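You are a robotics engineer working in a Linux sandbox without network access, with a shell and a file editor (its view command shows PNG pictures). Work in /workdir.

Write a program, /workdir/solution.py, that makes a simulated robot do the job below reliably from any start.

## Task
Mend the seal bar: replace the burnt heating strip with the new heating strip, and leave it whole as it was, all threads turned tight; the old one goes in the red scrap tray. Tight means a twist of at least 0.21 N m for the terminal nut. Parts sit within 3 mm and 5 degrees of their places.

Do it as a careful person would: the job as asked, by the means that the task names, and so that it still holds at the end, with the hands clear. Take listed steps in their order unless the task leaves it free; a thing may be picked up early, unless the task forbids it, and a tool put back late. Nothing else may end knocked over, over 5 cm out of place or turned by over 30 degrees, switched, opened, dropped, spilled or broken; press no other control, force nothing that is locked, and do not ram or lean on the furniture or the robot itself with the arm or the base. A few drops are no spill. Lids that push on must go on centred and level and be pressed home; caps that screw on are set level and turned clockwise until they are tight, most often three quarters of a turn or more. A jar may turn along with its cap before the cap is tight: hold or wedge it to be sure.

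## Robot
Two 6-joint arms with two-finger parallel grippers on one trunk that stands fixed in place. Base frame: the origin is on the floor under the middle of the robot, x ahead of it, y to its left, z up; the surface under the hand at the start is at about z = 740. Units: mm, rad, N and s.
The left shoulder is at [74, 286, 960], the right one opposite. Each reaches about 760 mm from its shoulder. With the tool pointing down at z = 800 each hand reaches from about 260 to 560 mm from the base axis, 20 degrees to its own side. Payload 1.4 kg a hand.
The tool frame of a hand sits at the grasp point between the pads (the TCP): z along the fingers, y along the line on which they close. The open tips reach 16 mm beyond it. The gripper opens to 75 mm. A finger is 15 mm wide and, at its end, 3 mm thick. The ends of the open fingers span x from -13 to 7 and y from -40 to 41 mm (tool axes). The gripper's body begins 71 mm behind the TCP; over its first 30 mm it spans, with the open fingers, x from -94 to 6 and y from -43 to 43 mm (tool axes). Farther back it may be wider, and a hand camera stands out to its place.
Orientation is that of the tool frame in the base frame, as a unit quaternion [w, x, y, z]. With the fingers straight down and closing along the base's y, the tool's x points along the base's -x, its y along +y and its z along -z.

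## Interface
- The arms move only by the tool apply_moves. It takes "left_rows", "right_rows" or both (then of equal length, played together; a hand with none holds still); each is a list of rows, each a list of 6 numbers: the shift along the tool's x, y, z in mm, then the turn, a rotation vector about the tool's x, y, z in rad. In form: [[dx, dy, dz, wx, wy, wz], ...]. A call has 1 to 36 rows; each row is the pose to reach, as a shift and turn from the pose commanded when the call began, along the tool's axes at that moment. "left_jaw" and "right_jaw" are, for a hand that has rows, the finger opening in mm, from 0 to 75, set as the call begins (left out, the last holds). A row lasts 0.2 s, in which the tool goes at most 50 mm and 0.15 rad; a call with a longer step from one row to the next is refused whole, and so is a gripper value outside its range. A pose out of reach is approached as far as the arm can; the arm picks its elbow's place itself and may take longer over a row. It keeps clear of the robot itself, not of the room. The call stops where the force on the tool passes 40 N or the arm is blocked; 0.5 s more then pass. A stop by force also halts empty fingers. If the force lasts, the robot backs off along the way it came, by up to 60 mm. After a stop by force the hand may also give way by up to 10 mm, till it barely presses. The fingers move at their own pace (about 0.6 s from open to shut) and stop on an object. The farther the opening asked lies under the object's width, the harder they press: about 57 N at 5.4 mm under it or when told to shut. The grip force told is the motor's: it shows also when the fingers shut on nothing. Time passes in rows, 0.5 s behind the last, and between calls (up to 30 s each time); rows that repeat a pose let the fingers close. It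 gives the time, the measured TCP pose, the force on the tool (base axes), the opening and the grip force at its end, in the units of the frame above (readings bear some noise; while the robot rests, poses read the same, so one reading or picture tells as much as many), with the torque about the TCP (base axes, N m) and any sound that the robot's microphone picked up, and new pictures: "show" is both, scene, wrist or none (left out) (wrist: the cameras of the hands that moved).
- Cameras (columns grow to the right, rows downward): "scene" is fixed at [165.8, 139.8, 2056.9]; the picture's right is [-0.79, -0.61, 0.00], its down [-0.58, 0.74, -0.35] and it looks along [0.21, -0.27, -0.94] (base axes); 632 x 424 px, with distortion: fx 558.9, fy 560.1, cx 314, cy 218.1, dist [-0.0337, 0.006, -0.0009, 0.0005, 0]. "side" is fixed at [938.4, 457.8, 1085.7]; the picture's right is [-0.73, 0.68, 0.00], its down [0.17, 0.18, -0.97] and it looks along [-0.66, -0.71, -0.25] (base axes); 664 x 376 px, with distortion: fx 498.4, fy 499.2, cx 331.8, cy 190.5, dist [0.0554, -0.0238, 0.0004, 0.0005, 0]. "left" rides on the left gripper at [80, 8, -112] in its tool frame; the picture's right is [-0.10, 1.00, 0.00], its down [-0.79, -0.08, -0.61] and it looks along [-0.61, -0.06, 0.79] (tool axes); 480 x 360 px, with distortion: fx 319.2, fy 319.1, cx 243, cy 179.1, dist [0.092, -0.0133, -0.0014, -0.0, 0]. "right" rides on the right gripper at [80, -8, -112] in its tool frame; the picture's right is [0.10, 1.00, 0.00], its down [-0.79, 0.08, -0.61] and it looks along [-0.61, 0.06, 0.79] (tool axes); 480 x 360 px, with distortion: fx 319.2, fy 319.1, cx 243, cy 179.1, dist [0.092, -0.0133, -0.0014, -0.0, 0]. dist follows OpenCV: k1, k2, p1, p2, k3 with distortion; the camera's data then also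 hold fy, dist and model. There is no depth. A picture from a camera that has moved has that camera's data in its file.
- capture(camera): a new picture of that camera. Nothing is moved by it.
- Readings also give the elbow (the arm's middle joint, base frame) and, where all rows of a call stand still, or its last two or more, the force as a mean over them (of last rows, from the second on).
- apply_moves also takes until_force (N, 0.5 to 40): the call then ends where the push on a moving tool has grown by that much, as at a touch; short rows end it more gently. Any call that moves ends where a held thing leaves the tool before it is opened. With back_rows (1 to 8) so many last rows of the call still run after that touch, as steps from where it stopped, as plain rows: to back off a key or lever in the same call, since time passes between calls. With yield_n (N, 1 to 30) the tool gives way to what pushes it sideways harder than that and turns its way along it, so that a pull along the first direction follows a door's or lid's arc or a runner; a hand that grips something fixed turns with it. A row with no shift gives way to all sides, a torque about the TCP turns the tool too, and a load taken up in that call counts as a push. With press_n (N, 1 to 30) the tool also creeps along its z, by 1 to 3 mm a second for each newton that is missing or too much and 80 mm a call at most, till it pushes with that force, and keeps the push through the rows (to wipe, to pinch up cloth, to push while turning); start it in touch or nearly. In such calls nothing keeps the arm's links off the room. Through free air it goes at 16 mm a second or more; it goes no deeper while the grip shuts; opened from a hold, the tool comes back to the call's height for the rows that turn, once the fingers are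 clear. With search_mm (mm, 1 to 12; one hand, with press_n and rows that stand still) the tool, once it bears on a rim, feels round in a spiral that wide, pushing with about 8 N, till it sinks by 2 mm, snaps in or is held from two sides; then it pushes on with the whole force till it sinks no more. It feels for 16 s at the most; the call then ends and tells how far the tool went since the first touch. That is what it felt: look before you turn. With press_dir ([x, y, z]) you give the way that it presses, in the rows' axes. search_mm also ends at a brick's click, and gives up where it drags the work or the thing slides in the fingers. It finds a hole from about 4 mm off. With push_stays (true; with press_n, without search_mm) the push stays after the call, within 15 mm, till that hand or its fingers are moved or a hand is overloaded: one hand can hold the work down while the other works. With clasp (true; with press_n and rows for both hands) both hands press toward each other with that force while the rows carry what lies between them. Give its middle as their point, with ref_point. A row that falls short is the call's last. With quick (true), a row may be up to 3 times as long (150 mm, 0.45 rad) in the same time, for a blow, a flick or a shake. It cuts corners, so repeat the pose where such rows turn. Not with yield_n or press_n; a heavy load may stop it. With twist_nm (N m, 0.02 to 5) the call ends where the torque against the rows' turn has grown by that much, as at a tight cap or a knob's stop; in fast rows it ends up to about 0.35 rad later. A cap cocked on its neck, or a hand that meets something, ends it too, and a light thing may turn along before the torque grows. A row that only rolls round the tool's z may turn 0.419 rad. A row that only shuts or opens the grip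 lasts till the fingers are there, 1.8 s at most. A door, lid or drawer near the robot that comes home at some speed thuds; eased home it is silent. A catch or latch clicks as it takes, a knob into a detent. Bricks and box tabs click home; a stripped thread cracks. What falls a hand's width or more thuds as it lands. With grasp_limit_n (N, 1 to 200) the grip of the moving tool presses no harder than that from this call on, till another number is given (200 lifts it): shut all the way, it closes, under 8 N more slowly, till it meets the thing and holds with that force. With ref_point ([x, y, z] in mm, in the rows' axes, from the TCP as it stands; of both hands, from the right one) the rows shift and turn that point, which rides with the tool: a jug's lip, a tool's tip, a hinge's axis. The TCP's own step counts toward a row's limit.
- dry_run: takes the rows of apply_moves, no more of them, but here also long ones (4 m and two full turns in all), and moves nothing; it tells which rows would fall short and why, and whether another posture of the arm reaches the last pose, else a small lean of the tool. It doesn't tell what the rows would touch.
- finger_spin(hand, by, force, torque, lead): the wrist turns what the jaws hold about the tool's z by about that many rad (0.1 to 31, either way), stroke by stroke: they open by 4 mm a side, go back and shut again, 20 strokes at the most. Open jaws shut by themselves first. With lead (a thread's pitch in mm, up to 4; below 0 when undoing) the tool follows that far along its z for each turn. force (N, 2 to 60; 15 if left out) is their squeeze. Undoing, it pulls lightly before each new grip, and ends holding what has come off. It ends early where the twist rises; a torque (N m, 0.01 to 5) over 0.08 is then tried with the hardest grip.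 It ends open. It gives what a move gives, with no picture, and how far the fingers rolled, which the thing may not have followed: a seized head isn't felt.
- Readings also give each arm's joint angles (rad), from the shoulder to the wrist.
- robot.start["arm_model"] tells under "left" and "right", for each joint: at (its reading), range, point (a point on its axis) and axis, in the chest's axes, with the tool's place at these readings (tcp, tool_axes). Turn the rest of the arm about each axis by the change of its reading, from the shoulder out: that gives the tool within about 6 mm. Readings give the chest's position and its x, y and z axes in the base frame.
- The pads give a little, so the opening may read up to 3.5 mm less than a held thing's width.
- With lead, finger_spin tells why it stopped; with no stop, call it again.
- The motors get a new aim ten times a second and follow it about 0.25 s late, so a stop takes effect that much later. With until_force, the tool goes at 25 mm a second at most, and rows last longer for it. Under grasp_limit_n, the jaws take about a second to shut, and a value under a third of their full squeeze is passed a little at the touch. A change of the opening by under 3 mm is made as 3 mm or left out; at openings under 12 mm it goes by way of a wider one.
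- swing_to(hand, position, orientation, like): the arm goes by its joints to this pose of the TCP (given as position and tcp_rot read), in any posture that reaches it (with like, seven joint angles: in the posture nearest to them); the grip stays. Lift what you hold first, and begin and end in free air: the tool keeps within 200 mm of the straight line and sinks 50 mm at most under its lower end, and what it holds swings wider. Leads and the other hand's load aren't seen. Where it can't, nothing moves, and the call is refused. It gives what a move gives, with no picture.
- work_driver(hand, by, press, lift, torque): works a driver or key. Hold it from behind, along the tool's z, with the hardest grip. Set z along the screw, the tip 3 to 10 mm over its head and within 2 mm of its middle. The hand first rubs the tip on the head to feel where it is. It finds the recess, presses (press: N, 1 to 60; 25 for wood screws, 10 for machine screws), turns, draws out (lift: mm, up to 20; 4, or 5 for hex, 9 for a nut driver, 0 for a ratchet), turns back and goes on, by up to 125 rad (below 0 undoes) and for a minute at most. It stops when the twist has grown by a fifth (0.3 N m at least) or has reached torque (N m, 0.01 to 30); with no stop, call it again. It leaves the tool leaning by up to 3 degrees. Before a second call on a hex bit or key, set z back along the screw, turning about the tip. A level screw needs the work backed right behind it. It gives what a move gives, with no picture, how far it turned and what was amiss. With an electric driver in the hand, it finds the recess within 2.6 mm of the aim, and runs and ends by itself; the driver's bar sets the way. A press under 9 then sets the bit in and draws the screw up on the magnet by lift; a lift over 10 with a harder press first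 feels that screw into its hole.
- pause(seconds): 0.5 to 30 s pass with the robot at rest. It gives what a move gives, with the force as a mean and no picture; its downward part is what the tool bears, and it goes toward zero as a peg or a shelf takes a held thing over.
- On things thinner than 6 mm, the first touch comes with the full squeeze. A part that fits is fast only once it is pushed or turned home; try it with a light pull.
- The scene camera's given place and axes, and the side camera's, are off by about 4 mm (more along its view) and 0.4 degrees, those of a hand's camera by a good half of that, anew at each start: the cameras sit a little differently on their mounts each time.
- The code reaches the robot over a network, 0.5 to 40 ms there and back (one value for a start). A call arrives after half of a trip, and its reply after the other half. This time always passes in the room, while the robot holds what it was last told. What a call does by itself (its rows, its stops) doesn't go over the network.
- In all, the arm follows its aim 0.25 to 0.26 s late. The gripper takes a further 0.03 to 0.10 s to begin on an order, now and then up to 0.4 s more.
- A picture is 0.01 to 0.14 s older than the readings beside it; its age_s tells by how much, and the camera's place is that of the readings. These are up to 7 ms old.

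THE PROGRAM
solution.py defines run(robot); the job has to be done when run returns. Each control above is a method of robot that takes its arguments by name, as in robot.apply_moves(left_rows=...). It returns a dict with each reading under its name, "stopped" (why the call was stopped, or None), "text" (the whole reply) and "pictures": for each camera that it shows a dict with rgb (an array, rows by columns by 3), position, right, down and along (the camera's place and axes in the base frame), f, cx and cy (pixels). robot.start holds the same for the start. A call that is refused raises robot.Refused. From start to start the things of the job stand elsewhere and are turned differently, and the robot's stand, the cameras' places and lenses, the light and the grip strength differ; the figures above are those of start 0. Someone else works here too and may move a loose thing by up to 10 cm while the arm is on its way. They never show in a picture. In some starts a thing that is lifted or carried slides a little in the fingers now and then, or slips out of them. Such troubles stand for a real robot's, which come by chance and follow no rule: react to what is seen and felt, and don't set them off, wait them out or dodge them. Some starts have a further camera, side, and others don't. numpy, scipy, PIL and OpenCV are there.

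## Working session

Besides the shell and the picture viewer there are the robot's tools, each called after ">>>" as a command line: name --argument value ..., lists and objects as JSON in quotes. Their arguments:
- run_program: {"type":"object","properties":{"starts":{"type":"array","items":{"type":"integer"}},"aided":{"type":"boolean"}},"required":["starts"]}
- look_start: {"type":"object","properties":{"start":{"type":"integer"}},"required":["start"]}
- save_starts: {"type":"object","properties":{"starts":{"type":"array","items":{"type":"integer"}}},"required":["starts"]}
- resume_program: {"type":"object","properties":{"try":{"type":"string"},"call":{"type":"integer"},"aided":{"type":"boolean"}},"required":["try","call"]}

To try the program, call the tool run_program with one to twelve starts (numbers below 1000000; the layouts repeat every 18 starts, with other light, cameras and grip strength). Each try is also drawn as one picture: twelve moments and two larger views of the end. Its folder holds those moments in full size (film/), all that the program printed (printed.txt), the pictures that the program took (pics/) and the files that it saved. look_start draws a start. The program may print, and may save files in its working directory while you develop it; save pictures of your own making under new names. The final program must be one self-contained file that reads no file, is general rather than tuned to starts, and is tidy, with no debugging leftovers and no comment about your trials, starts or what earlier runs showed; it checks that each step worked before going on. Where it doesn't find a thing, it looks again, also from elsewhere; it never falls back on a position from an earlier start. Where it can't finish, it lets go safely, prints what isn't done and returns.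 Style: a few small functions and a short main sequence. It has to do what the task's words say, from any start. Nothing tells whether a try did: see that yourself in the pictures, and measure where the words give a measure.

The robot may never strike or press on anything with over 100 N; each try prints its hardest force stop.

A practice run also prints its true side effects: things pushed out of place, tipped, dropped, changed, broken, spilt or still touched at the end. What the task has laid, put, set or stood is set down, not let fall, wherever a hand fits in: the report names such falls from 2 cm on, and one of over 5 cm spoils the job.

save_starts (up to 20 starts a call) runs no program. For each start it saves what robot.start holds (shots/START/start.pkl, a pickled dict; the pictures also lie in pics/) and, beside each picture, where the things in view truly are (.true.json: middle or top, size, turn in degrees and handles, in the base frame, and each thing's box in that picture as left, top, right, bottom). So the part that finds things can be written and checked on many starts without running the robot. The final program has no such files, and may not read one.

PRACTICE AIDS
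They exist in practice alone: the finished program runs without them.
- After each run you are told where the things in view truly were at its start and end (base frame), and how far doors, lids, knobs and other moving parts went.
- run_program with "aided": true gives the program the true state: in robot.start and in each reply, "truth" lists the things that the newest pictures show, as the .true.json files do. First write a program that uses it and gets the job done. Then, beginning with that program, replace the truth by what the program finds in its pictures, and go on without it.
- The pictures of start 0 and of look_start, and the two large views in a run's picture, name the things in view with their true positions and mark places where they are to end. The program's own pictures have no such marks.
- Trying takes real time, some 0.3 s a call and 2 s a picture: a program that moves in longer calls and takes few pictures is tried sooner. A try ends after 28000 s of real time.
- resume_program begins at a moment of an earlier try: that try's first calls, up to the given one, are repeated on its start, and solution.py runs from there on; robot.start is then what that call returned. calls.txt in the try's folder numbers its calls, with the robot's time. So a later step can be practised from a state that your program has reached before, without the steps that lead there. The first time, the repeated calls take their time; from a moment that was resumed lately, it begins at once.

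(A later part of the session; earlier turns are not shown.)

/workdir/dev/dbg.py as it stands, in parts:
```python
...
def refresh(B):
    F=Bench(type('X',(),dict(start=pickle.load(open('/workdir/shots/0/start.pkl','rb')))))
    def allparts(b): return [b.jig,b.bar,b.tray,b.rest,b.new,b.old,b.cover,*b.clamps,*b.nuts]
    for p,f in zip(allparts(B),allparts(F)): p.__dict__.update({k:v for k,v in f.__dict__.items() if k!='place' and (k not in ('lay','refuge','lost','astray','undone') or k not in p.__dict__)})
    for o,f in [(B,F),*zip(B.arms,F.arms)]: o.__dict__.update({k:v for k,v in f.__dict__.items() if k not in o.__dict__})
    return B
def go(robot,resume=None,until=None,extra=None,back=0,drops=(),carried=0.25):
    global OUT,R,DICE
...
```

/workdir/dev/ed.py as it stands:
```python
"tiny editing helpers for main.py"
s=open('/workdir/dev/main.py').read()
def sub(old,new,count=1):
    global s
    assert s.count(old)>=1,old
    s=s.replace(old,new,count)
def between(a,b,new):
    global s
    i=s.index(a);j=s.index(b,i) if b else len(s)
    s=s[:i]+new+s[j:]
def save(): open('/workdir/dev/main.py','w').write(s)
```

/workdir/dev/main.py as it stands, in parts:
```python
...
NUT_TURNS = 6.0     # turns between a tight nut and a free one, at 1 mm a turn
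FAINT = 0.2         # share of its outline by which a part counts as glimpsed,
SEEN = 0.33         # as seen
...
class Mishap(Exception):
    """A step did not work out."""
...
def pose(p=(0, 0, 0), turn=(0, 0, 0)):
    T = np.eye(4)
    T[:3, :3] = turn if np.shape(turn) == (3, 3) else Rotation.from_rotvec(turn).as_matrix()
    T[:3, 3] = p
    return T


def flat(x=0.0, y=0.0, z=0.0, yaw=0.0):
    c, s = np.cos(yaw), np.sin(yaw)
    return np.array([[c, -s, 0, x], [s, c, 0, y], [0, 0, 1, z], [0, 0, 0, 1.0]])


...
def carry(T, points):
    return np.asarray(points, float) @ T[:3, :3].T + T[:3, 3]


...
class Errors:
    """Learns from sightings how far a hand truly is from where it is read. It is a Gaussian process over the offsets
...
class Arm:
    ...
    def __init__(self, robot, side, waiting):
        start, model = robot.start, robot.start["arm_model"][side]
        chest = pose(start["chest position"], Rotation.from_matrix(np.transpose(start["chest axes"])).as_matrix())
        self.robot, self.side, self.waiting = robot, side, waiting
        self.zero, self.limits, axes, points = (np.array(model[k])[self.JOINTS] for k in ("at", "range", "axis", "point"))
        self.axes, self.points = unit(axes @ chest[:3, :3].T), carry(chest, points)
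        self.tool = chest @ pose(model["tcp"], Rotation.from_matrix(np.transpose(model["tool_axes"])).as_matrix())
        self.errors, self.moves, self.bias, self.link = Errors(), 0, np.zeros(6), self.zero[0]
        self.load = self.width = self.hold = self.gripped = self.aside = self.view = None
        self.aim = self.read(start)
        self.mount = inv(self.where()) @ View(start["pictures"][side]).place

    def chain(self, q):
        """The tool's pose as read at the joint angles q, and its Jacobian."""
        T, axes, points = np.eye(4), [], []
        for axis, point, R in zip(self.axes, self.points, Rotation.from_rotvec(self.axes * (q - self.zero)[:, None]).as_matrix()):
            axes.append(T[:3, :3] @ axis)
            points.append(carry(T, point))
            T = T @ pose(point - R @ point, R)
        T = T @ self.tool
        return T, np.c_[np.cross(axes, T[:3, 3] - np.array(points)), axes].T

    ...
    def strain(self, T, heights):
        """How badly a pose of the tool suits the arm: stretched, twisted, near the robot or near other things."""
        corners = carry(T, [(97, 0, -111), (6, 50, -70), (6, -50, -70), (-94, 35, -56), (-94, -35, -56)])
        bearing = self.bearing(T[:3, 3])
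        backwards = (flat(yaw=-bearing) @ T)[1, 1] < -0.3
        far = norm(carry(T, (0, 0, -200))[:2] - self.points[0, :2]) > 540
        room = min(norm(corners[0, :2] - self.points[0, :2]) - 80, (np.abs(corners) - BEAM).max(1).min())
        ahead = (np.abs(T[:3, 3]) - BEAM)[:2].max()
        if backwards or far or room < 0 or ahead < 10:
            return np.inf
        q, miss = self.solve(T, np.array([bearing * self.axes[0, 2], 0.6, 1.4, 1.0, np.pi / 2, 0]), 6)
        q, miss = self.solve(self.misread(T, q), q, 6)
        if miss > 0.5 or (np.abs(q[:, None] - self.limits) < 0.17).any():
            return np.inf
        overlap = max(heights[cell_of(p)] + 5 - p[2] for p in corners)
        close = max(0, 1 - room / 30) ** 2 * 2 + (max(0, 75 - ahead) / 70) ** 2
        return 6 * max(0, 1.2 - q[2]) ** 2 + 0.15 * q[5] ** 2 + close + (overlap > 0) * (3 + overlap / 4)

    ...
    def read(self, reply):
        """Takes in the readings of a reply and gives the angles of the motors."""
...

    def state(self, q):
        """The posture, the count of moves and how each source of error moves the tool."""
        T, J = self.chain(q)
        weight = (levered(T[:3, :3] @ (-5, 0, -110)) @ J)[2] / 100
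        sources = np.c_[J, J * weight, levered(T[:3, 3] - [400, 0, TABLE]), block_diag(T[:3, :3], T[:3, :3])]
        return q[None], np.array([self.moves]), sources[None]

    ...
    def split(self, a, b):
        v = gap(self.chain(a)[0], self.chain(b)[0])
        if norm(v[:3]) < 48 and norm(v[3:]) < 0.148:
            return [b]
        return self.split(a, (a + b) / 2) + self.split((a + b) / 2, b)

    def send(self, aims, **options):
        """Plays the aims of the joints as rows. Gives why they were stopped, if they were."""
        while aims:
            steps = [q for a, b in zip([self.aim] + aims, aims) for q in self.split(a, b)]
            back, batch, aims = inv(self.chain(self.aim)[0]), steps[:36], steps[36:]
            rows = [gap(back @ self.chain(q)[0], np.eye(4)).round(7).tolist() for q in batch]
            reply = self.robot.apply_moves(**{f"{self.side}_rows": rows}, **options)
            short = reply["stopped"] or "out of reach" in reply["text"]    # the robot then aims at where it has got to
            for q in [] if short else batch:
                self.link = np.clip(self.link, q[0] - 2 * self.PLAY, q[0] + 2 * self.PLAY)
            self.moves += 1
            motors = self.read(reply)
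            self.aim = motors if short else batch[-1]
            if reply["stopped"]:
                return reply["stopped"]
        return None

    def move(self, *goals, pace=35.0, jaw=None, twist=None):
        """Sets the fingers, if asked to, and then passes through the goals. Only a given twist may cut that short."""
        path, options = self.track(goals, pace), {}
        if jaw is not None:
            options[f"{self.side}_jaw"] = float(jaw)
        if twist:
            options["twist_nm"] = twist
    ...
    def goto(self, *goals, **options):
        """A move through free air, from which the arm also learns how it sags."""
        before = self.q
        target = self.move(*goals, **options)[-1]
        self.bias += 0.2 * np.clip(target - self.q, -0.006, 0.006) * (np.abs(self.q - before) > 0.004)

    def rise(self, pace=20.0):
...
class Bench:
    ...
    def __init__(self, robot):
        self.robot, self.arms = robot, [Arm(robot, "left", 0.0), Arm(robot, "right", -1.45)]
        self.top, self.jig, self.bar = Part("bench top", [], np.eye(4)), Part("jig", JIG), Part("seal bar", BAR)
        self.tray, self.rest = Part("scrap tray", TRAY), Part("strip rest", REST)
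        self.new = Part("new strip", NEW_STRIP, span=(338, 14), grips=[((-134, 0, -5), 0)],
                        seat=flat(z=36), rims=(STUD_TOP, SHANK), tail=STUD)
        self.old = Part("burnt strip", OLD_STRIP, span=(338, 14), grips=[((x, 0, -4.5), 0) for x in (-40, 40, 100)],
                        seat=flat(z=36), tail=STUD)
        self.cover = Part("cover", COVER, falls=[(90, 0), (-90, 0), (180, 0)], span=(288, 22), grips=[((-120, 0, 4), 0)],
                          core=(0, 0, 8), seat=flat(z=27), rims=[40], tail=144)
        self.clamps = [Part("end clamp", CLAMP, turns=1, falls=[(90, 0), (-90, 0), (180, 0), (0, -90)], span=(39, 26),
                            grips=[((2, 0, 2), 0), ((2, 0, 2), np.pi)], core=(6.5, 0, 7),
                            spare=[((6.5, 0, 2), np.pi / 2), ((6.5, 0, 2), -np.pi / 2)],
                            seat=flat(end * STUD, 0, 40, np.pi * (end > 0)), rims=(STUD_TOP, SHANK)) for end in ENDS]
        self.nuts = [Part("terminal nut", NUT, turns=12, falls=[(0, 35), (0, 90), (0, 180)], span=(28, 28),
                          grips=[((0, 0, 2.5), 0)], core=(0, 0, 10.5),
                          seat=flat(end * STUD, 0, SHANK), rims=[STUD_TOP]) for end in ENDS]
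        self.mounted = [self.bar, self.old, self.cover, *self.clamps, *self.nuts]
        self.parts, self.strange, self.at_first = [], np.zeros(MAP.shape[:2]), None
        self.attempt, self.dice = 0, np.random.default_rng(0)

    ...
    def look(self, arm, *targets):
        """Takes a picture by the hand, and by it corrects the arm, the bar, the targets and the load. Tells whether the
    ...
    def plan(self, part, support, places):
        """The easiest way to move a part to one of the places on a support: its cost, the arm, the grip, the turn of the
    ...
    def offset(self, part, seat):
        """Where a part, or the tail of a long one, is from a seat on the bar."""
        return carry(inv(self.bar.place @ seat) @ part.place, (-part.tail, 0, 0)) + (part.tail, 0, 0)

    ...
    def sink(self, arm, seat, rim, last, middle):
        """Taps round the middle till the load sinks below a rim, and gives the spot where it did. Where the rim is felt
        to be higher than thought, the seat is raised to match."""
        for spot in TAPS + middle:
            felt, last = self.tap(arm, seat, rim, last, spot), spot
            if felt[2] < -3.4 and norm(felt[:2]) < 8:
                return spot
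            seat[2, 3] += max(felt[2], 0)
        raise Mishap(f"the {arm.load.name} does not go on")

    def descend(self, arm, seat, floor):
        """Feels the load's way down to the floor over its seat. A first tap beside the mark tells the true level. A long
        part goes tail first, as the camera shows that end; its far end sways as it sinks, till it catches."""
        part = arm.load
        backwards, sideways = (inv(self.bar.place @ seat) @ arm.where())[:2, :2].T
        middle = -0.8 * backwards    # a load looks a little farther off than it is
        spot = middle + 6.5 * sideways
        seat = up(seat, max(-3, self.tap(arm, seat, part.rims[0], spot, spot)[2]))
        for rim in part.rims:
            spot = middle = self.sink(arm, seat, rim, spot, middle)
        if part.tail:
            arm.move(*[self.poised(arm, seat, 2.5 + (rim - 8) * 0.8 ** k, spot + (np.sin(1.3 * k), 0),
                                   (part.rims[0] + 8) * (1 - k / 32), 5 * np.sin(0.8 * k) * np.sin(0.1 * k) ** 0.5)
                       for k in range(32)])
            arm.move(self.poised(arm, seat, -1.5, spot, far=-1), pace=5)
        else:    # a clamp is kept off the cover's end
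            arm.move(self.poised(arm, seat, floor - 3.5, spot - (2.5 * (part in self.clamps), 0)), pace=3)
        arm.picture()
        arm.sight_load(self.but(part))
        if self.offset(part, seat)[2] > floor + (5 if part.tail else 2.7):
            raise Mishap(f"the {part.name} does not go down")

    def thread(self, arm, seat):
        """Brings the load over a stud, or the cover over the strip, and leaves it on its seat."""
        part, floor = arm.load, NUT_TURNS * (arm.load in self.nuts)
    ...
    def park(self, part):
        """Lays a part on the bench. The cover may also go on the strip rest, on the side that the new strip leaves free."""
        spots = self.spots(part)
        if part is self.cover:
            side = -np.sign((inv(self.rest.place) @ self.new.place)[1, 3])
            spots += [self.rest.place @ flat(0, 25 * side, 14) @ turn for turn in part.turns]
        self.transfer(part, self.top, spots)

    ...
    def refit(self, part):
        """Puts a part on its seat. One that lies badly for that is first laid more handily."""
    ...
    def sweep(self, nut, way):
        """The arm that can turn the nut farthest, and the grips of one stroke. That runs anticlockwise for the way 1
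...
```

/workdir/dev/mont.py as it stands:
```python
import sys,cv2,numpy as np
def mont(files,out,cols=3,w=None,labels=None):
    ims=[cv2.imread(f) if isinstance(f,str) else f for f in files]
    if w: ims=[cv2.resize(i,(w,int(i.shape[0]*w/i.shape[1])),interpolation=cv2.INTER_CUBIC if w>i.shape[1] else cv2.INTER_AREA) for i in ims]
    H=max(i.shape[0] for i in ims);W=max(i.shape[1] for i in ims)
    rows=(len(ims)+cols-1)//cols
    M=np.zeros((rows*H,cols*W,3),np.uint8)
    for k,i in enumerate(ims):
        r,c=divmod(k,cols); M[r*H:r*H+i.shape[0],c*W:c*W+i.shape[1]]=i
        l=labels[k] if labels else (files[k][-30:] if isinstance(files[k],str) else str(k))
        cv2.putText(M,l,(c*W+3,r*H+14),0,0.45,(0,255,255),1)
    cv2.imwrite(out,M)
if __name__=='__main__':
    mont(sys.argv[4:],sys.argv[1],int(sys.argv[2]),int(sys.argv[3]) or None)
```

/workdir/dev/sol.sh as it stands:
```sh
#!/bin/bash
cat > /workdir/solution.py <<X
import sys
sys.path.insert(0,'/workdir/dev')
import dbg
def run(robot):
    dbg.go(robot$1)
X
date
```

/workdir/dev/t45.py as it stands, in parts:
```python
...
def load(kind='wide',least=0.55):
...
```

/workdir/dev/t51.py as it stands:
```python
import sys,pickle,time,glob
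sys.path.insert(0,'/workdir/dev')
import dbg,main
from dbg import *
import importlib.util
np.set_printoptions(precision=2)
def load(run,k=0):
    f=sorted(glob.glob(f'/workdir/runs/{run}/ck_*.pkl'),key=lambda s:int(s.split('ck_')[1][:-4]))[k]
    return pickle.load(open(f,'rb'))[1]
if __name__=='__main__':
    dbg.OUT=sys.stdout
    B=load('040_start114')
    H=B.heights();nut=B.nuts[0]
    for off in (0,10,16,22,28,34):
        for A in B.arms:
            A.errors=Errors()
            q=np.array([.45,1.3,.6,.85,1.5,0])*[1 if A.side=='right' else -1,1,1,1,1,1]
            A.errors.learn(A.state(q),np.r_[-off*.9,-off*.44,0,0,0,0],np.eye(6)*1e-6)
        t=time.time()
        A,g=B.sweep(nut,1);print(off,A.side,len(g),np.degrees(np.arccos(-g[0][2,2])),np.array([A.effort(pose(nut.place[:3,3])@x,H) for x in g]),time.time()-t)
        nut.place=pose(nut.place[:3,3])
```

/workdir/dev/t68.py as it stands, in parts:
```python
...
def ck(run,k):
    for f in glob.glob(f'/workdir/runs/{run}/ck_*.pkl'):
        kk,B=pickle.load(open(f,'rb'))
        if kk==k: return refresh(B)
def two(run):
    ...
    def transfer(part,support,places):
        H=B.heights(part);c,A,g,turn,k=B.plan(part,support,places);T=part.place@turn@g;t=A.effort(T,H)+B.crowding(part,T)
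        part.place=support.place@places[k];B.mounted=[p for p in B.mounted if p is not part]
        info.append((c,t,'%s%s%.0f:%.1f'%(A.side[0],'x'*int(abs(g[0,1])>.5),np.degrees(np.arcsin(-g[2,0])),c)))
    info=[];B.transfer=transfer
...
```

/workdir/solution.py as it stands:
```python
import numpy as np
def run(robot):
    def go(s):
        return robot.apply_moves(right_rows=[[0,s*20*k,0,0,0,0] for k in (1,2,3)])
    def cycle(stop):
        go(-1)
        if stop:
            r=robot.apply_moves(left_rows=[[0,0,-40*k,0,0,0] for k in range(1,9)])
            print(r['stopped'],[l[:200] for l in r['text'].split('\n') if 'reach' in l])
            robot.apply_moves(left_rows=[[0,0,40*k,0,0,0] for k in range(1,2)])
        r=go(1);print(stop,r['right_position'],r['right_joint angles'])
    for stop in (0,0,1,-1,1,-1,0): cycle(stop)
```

```bash
cd /workdir/dev; python - <<'X'
from ed import *
sub('''        self.errors, self.moves, self.bias, self.link = Errors(), 0, np.zeros(6), self.zero[0]
        self.load = self.width = self.hold = self.gripped = self.aside = self.view = None
        self.aim = self.read(start)
''','''        self.errors, self.moves, self.bias, self.link = Errors(), 0, np.zeros(6), self.zero[0]
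        self.load = self.width = self.hold = self.gripped = self.aside = self.view = self.other = None
        self.halt(start)
''')
sub('''    def state(self, q):
''','''    def halt(self, reply):
        """After a stop the robot aims at about where the arm has got to; what that is off by has to be learnt anew."""
        self.aim, self.gain = self.read(reply), 0.6

    def state(self, q):
''')
sub('''            short = reply["stopped"] or "out of reach" in reply["text"]    # the robot then aims at where it has got to
            for q in [] if short else batch:
                self.link = np.clip(self.link, q[0] - 2 * self.PLAY, q[0] + 2 * self.PLAY)
            self.moves += 1
            motors = self.read(reply)
            self.aim = motors if short else batch[-1]
            if reply["stopped"]:
                return reply["stopped"]
        return None
''','''            self.moves += 1
            if reply["stopped"]:
                self.halt(reply)
                self.other.halt(reply)
                return reply["stopped"]
            if "out of reach" in reply["text"]:
                self.halt(reply)
                continue
            for self.aim in batch:
                self.link = np.clip(self.link, self.aim[0] - 2 * self.PLAY, self.aim[0] + 2 * self.PLAY)
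            self.read(reply)
        return None
''')
sub('''        self.bias += 0.2 * np.clip(target - self.q, -0.006, 0.006) * (np.abs(self.q - before) > 0.004)
''','''        self.bias += self.gain * np.clip(target - self.q, -0.012, 0.012) * (np.abs(self.q - before) > 0.004)
        self.gain = max(0.2, 0.75 * self.gain)
''')
sub('''        self.top, self.jig, self.bar =''','''        self.arms[1].other, self.arms[0].other = self.arms
        self.top, self.jig, self.bar =''')
sub('''            if felt[2] < -3.4 and norm(felt[:2]) < 8:
''','''            if felt[2] < -3.4 and norm(felt[:2]) < (8 if arm.load.tail else BESIDE):
''')
sub('''            raise Mishap(f"the {part.name} does not go down")
''','''            raise Mishap(f"the {part.name} does not go down")
        if part in self.nuts and self.look(arm) and norm(self.offset(part, seat)[:2]) > BESIDE:
            raise Mishap("the nut has gone down beside its stud")
''')
sub('''FAINT = 0.2 ''','''BESIDE = 5.5        # a part that sinks farther than this from a stud has missed it
FAINT = 0.2 ''')
sub('''        T, axes, points = np.eye(4), [], []
        for axis, point, R in zip(self.axes, self.points, Rotation.from_rotvec(self.axes * (q - self.zero)[:, None]).as_matrix()):
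''','''        T, axes, points, turns = np.eye(4), [], [], Rotation.from_rotvec(self.axes * (q - self.zero)[:, None])
        for axis, point, R in zip(self.axes, self.points, turns.as_matrix()):
''')
save()
s=open('dbg.py').read()
s=s.replace("    return B\ndef go","    B.arms[1].other,B.arms[0].other=B.arms\n    return B\ndef go")
open('dbg.py','w').write(s)
X
cd ..; for r in 357 218 368; do ls runs/049_start$r/pics/*.png | sed -E 's/.*\///; s/_(.).*/\1/' | tr '\n' ' '; echo; done
```

```text
000l 000r 000s 000s 004s 008r 011r 013r 016r 018r 025r 028r 030r 032r 098r 101r 103r 109r 112r 118r 122s 125r 127r 130r 133r 135r 140r 143r 148r 151r 153r 156r 158r 203r 207r 209r 213r 216r 221r 224r 226r 231r 234r 239r 242r 244r 249r 252r 257r 260r 262r 266r 269r 275r 278r 280r 284r 287r 292r 295s 298r 300r 304r 306r 308r 315r 318r 321r 323r 325r 329r 331r 333r 339r 340r 342r 344r 346r 349r 352r 354r 356r 360r 362r 364r 378r 381r 384r 386r 390r 392r 394r 401r 404r 407r 409r 413r 415r 417r 421r 424r 426r 429r 431r 433r 488r 490r 492r 496r 498r 500r 508r 511r 514r 516r 518r 520r 563r 
000l 000r 000s 000s 004s 008r 011r 013r 016r 018r 073r 078l 080l 082l 089l 092s 095r 097r 100r 103r 106r 110r 113r 121r 123r 126r 128r 132r 135r 143r 145r 148r 150r 157s 160r 163r 166r 168r 172r 175r 182r 185r 187r 189r 193r 196r 204r 206r 209r 211r 215r 218r 223r 226r 229r 231r 233r 276r 278r 280r 284r 288r 293r 296r 298r 302r 305r 310r 314r 316r 320r 323r 328r 331r 333r 337r 340r 346r 349r 351r 355r 358r 363r 366s 369r 371r 375r 377r 379r 385r 388r 392r 394r 396r 400r 402r 404r 409r 410r 412r 415r 418r 420r 422r 427r 429r 431r 438r 441r 444r 446r 450r 452r 454r 483r 487r 490r 492r 496r 498r 500r 504r 507r 509r 511r 513r 515r 564r 567r 569r 573r 575r 577r 585r 588r 590r 592r 594r 596r 639r 
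000l 000r 000s 000s 004s 008l 011l 013l 016l 018l 080l 082l 084l 088l 092l 097l 103r 105r 108r 110r 112r 158r 160r 162r 167r 170r 175r 178r 180r 185r 188r 193r 196r 198r 203r 206r 211r 214r 216r 220r 223r 229r 232r 234r 238r 241r 246r 250s 253r 255r 259r 261r 263r 270r 273r 276r 278r 280r 284r 286r 288r 294r 295r 297r 299r 301r 305r 308r 310r 312r 316r 318r 321r 326r 329r 332r 334r 338r 340r 342r 350r 353r 358l 360l 364l 366l 368l 373l 376l 378l 380l 382l 384l 437l 442r 444r 452s 455r 458r 460r 462r 466r 469r 476r 479r 481r 483r 487r 490r 497r 499r 501r 503r 508r 510r 512r 516r 519r 521r 523r 525r 527r 572r 
```

```bash
cd /workdir; python dev/mont.py view/m1.jpg 5 384 runs/049_start357/pics/{016,018,025,032,098,101,103,109,112,118}_right.png runs/049_start218/pics/{073_right,082_left,089_left,095_right,150_right}.png; sed -n 12,20p runs/049_start357/calls.txt | tr '\n' ';'
```

```text
12 39.9 s capture;13 41.5 s apply_moves;14 41.5 s capture;15 42.9 s apply_moves;16 47.1 s apply_moves;17 48.2 s apply_moves;18 49.4 s apply_moves;19 50.6 s apply_moves;20 50.6 s capture;
```

View /workdir/view/m1.jpg

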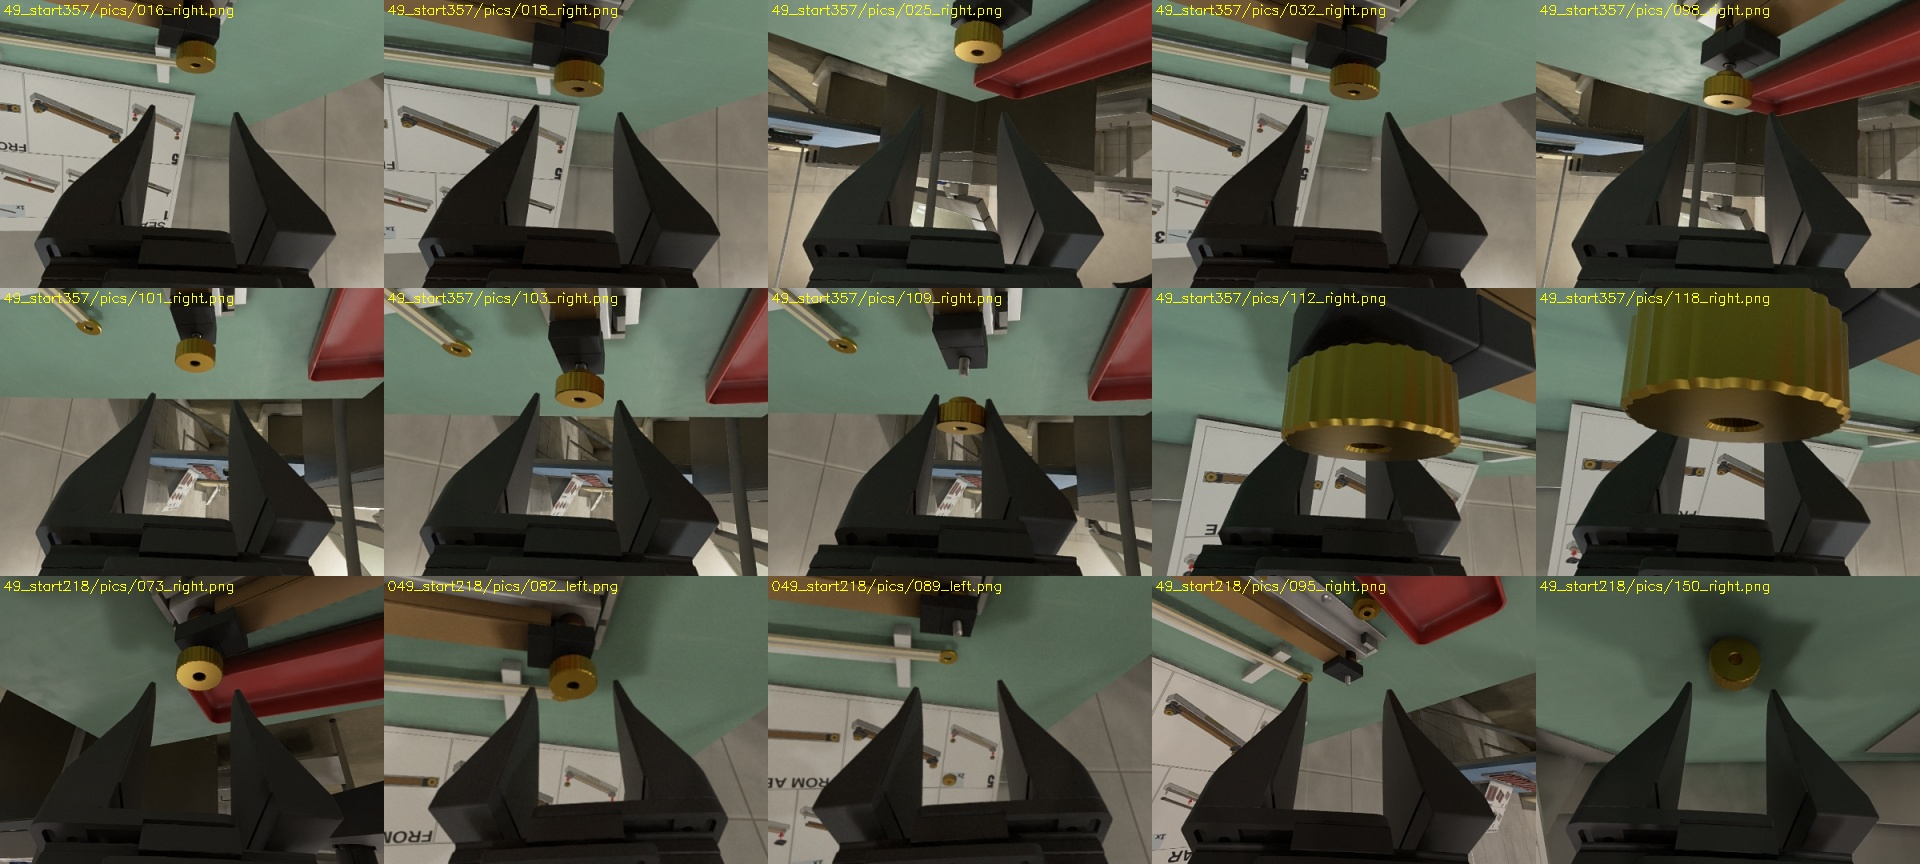

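```bash
cd /workdir/dev; python - <<'X'
from ed import *
sub('''        corners = carry(T, [(97, 0, -111), (6, 50, -70), (6, -50, -70), (-94, 35, -56), (-94, -35, -56)])
''','''        corners = carry(T, [(97, 0, -111), (55, 0, -70), (6, 50, -70), (6, -50, -70), (-94, 35, -56), (-94, -35, -56)])
''')
save()
X
timeout 560 python t68.py 048 2>&1 | cut -c1-170
```

```text
multiprocessing.pool.RemoteTraceback: 
"""
Traceback (most recent call last):
  File "/workdir/dev/t68.py", line 10, in two
    B=ck(run,1);B.arms=ck(run,9).arms;rng=np.random.default_rng(1)
                       ^^^^^^^^^^^^^^
AttributeError: 'NoneType' object has no attribute 'arms'
"""

The above exception was the direct cause of the following exception:

Traceback (most recent call last):
  File "/workdir/dev/t68.py", line 38, in <module>
    for o in p.imap(two,[os.path.basename(d) for d in sorted(glob.glob('/workdir/runs/%s_*'%sys.argv[1]))]): print(o,flush=True)
             ~~~~~~^^^^^^^^^^^^^^^^^^^^^^^^^^^^^^^^^^^^^^^^^^^^^^^^^^^^^^^^^^^^^^^^^^^^^^^^^^^^^^^^^^^^^^^^
AttributeError: 'NoneType' object has no attribute 'arms'
```

```bash
cd /workdir/dev; cat > t78.py <<'X'
from t51 import *
import os,main_049
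from multiprocessing import Pool
from t68 import ck
new=Arm.strain
def plans(run,old):
    Arm.strain=main_049.Arm.strain if old else new
    B=ck(run,1);B.arms=ck(run,9).arms;info=[]
    def transfer(part,support,places):
        c,A,g,turn,k=B.plan(part,support,places)
        part.place=support.place@places[k];B.mounted=[p for p in B.mounted if p is not part]+[part]*(support is B.bar)
        info.append('%s%.0f:%.1f'%(A.side[0],np.degrees(np.arcsin(-g[2,0])),c))
    B.transfer=transfer
    for n in B.nuts:
        n.place=pose(n.place[:3,3]);A,g=B.sweep(n,1);info.append('%s%.0f/%d'%(A.side[0],np.degrees(np.arccos(-g[0][2,2])),len(g)))
    for p in B.nuts+B.clamps+[B.cover]: B.park(p)
    transfer(B.old,B.tray,[flat(z=5)@t for t in B.old.turns])
    for p in [B.new,B.cover]+B.clamps+B.nuts: B.refit(p)
    return info
def two(run):
    try: a,b=plans(run,1),plans(run,0)
    except Exception as e: return run+repr(e)
    return '%2d '%(int(run.split('start')[1])%18)+' '.join(y if x==y else '[%s>%s]'%(x,y) for x,y in zip(a,b))+(' LEN' if len(a)!=len(b) else '')
if __name__=='__main__':
    runs={}
    for d in sorted(glob.glob('/workdir/runs/04[478]_*')):
        if len(glob.glob(d+'/ck_*'))==15: runs[int(d.split('start')[1])%18]=os.path.basename(d)
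    with Pool(2) as p:
        for o in p.imap(two,[runs[k] for k in sorted(runs)]): print(o,flush=True)
X
timeout 570 python t78.py
```

```text
 0 r38/19 r0/19 r30:1.2 r0:0.7 r30:1.4 r12:1.3 r0:9.6 r12:0.5 r0:0.5 r0:4.1 r30:1.5 r12:0.8 r30:1.4 r0:0.6
 3 r22/19 r0/19 r30:0.9 [r0:1.0>r0:1.3] [r30:1.3>r30:1.4] r0:1.3 r12:7.1 r0:0.7 r0:1.1 r12:1.8 r30:0.6 r0:1.8 r30:0.6 r0:1.7
 4 r22/19 r0/19 r22:0.5 [r0:0.8>r0:1.1] r30:0.9 r0:0.9 r0:6.0 r0:1.2 r0:0.7 r0:0.4 r30:0.7 r0:1.7 r22:0.5 r0:1.6
 6 r45/11 r0/19 r45:1.3 r0:0.4 r45:1.5 r0:0.6 r22:5.7 r12:9.1 r0:0.5 r22:0.7 r45:3.3 r0:0.4 r45:3.3 r0:0.2
 7 r22/19 r0/19 r22:1.1 r0:0.8 r22:1.3 r0:1.2 r12:5.8 r0:0.8 r0:0.3 r0:0.3 r22:1.0 r0:1.4 r22:0.9 r0:1.4
 9 r12/19 r0/19 r12:0.7 [r0:0.5>r0:0.6] r12:0.8 r0:1.0 r12:10.6 r0:0.8 r0:0.5 r12:5.3 r12:0.6 r0:1.6 r12:0.6 [r0:1.4>r0:1.5]
13 r38/17 r0/19 r30:1.0 r0:0.5 r30:1.3 r0:0.9 r22:5.7 r0:0.5 r0:0.4 r0:0.4 r30:1.8 r0:0.6 r30:1.4 r0:0.5
15 r45/15 r0/19 [r38:0.8>r38:0.9] r0:0.2 r38:1.0 r0:0.4 r22:6.2 r12:0.7 r12:1.1 r0:0.9 r38:2.3 r0:0.4 r38:2.2 r0:0.3
16 r12/19 r0/19 [r12:1.0>r12:1.1] r0:1.3 r30:1.2 r0:1.6 r0:6.3 r0:0.3 r0:0.9 r0:0.7 r30:0.6 r0:2.0 r12:0.6 r0:1.5
17 r22/19 r0/19 r22:1.0 r0:0.7 r22:1.2 r0:0.8 r0:5.9 r0:0.4 r0:0.5 r0:0.4 r22:1.0 r0:1.6 r22:0.9 r0:1.5
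```

```bash
cd /workdir; dev/sol.sh
```

```text
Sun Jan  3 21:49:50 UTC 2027
```

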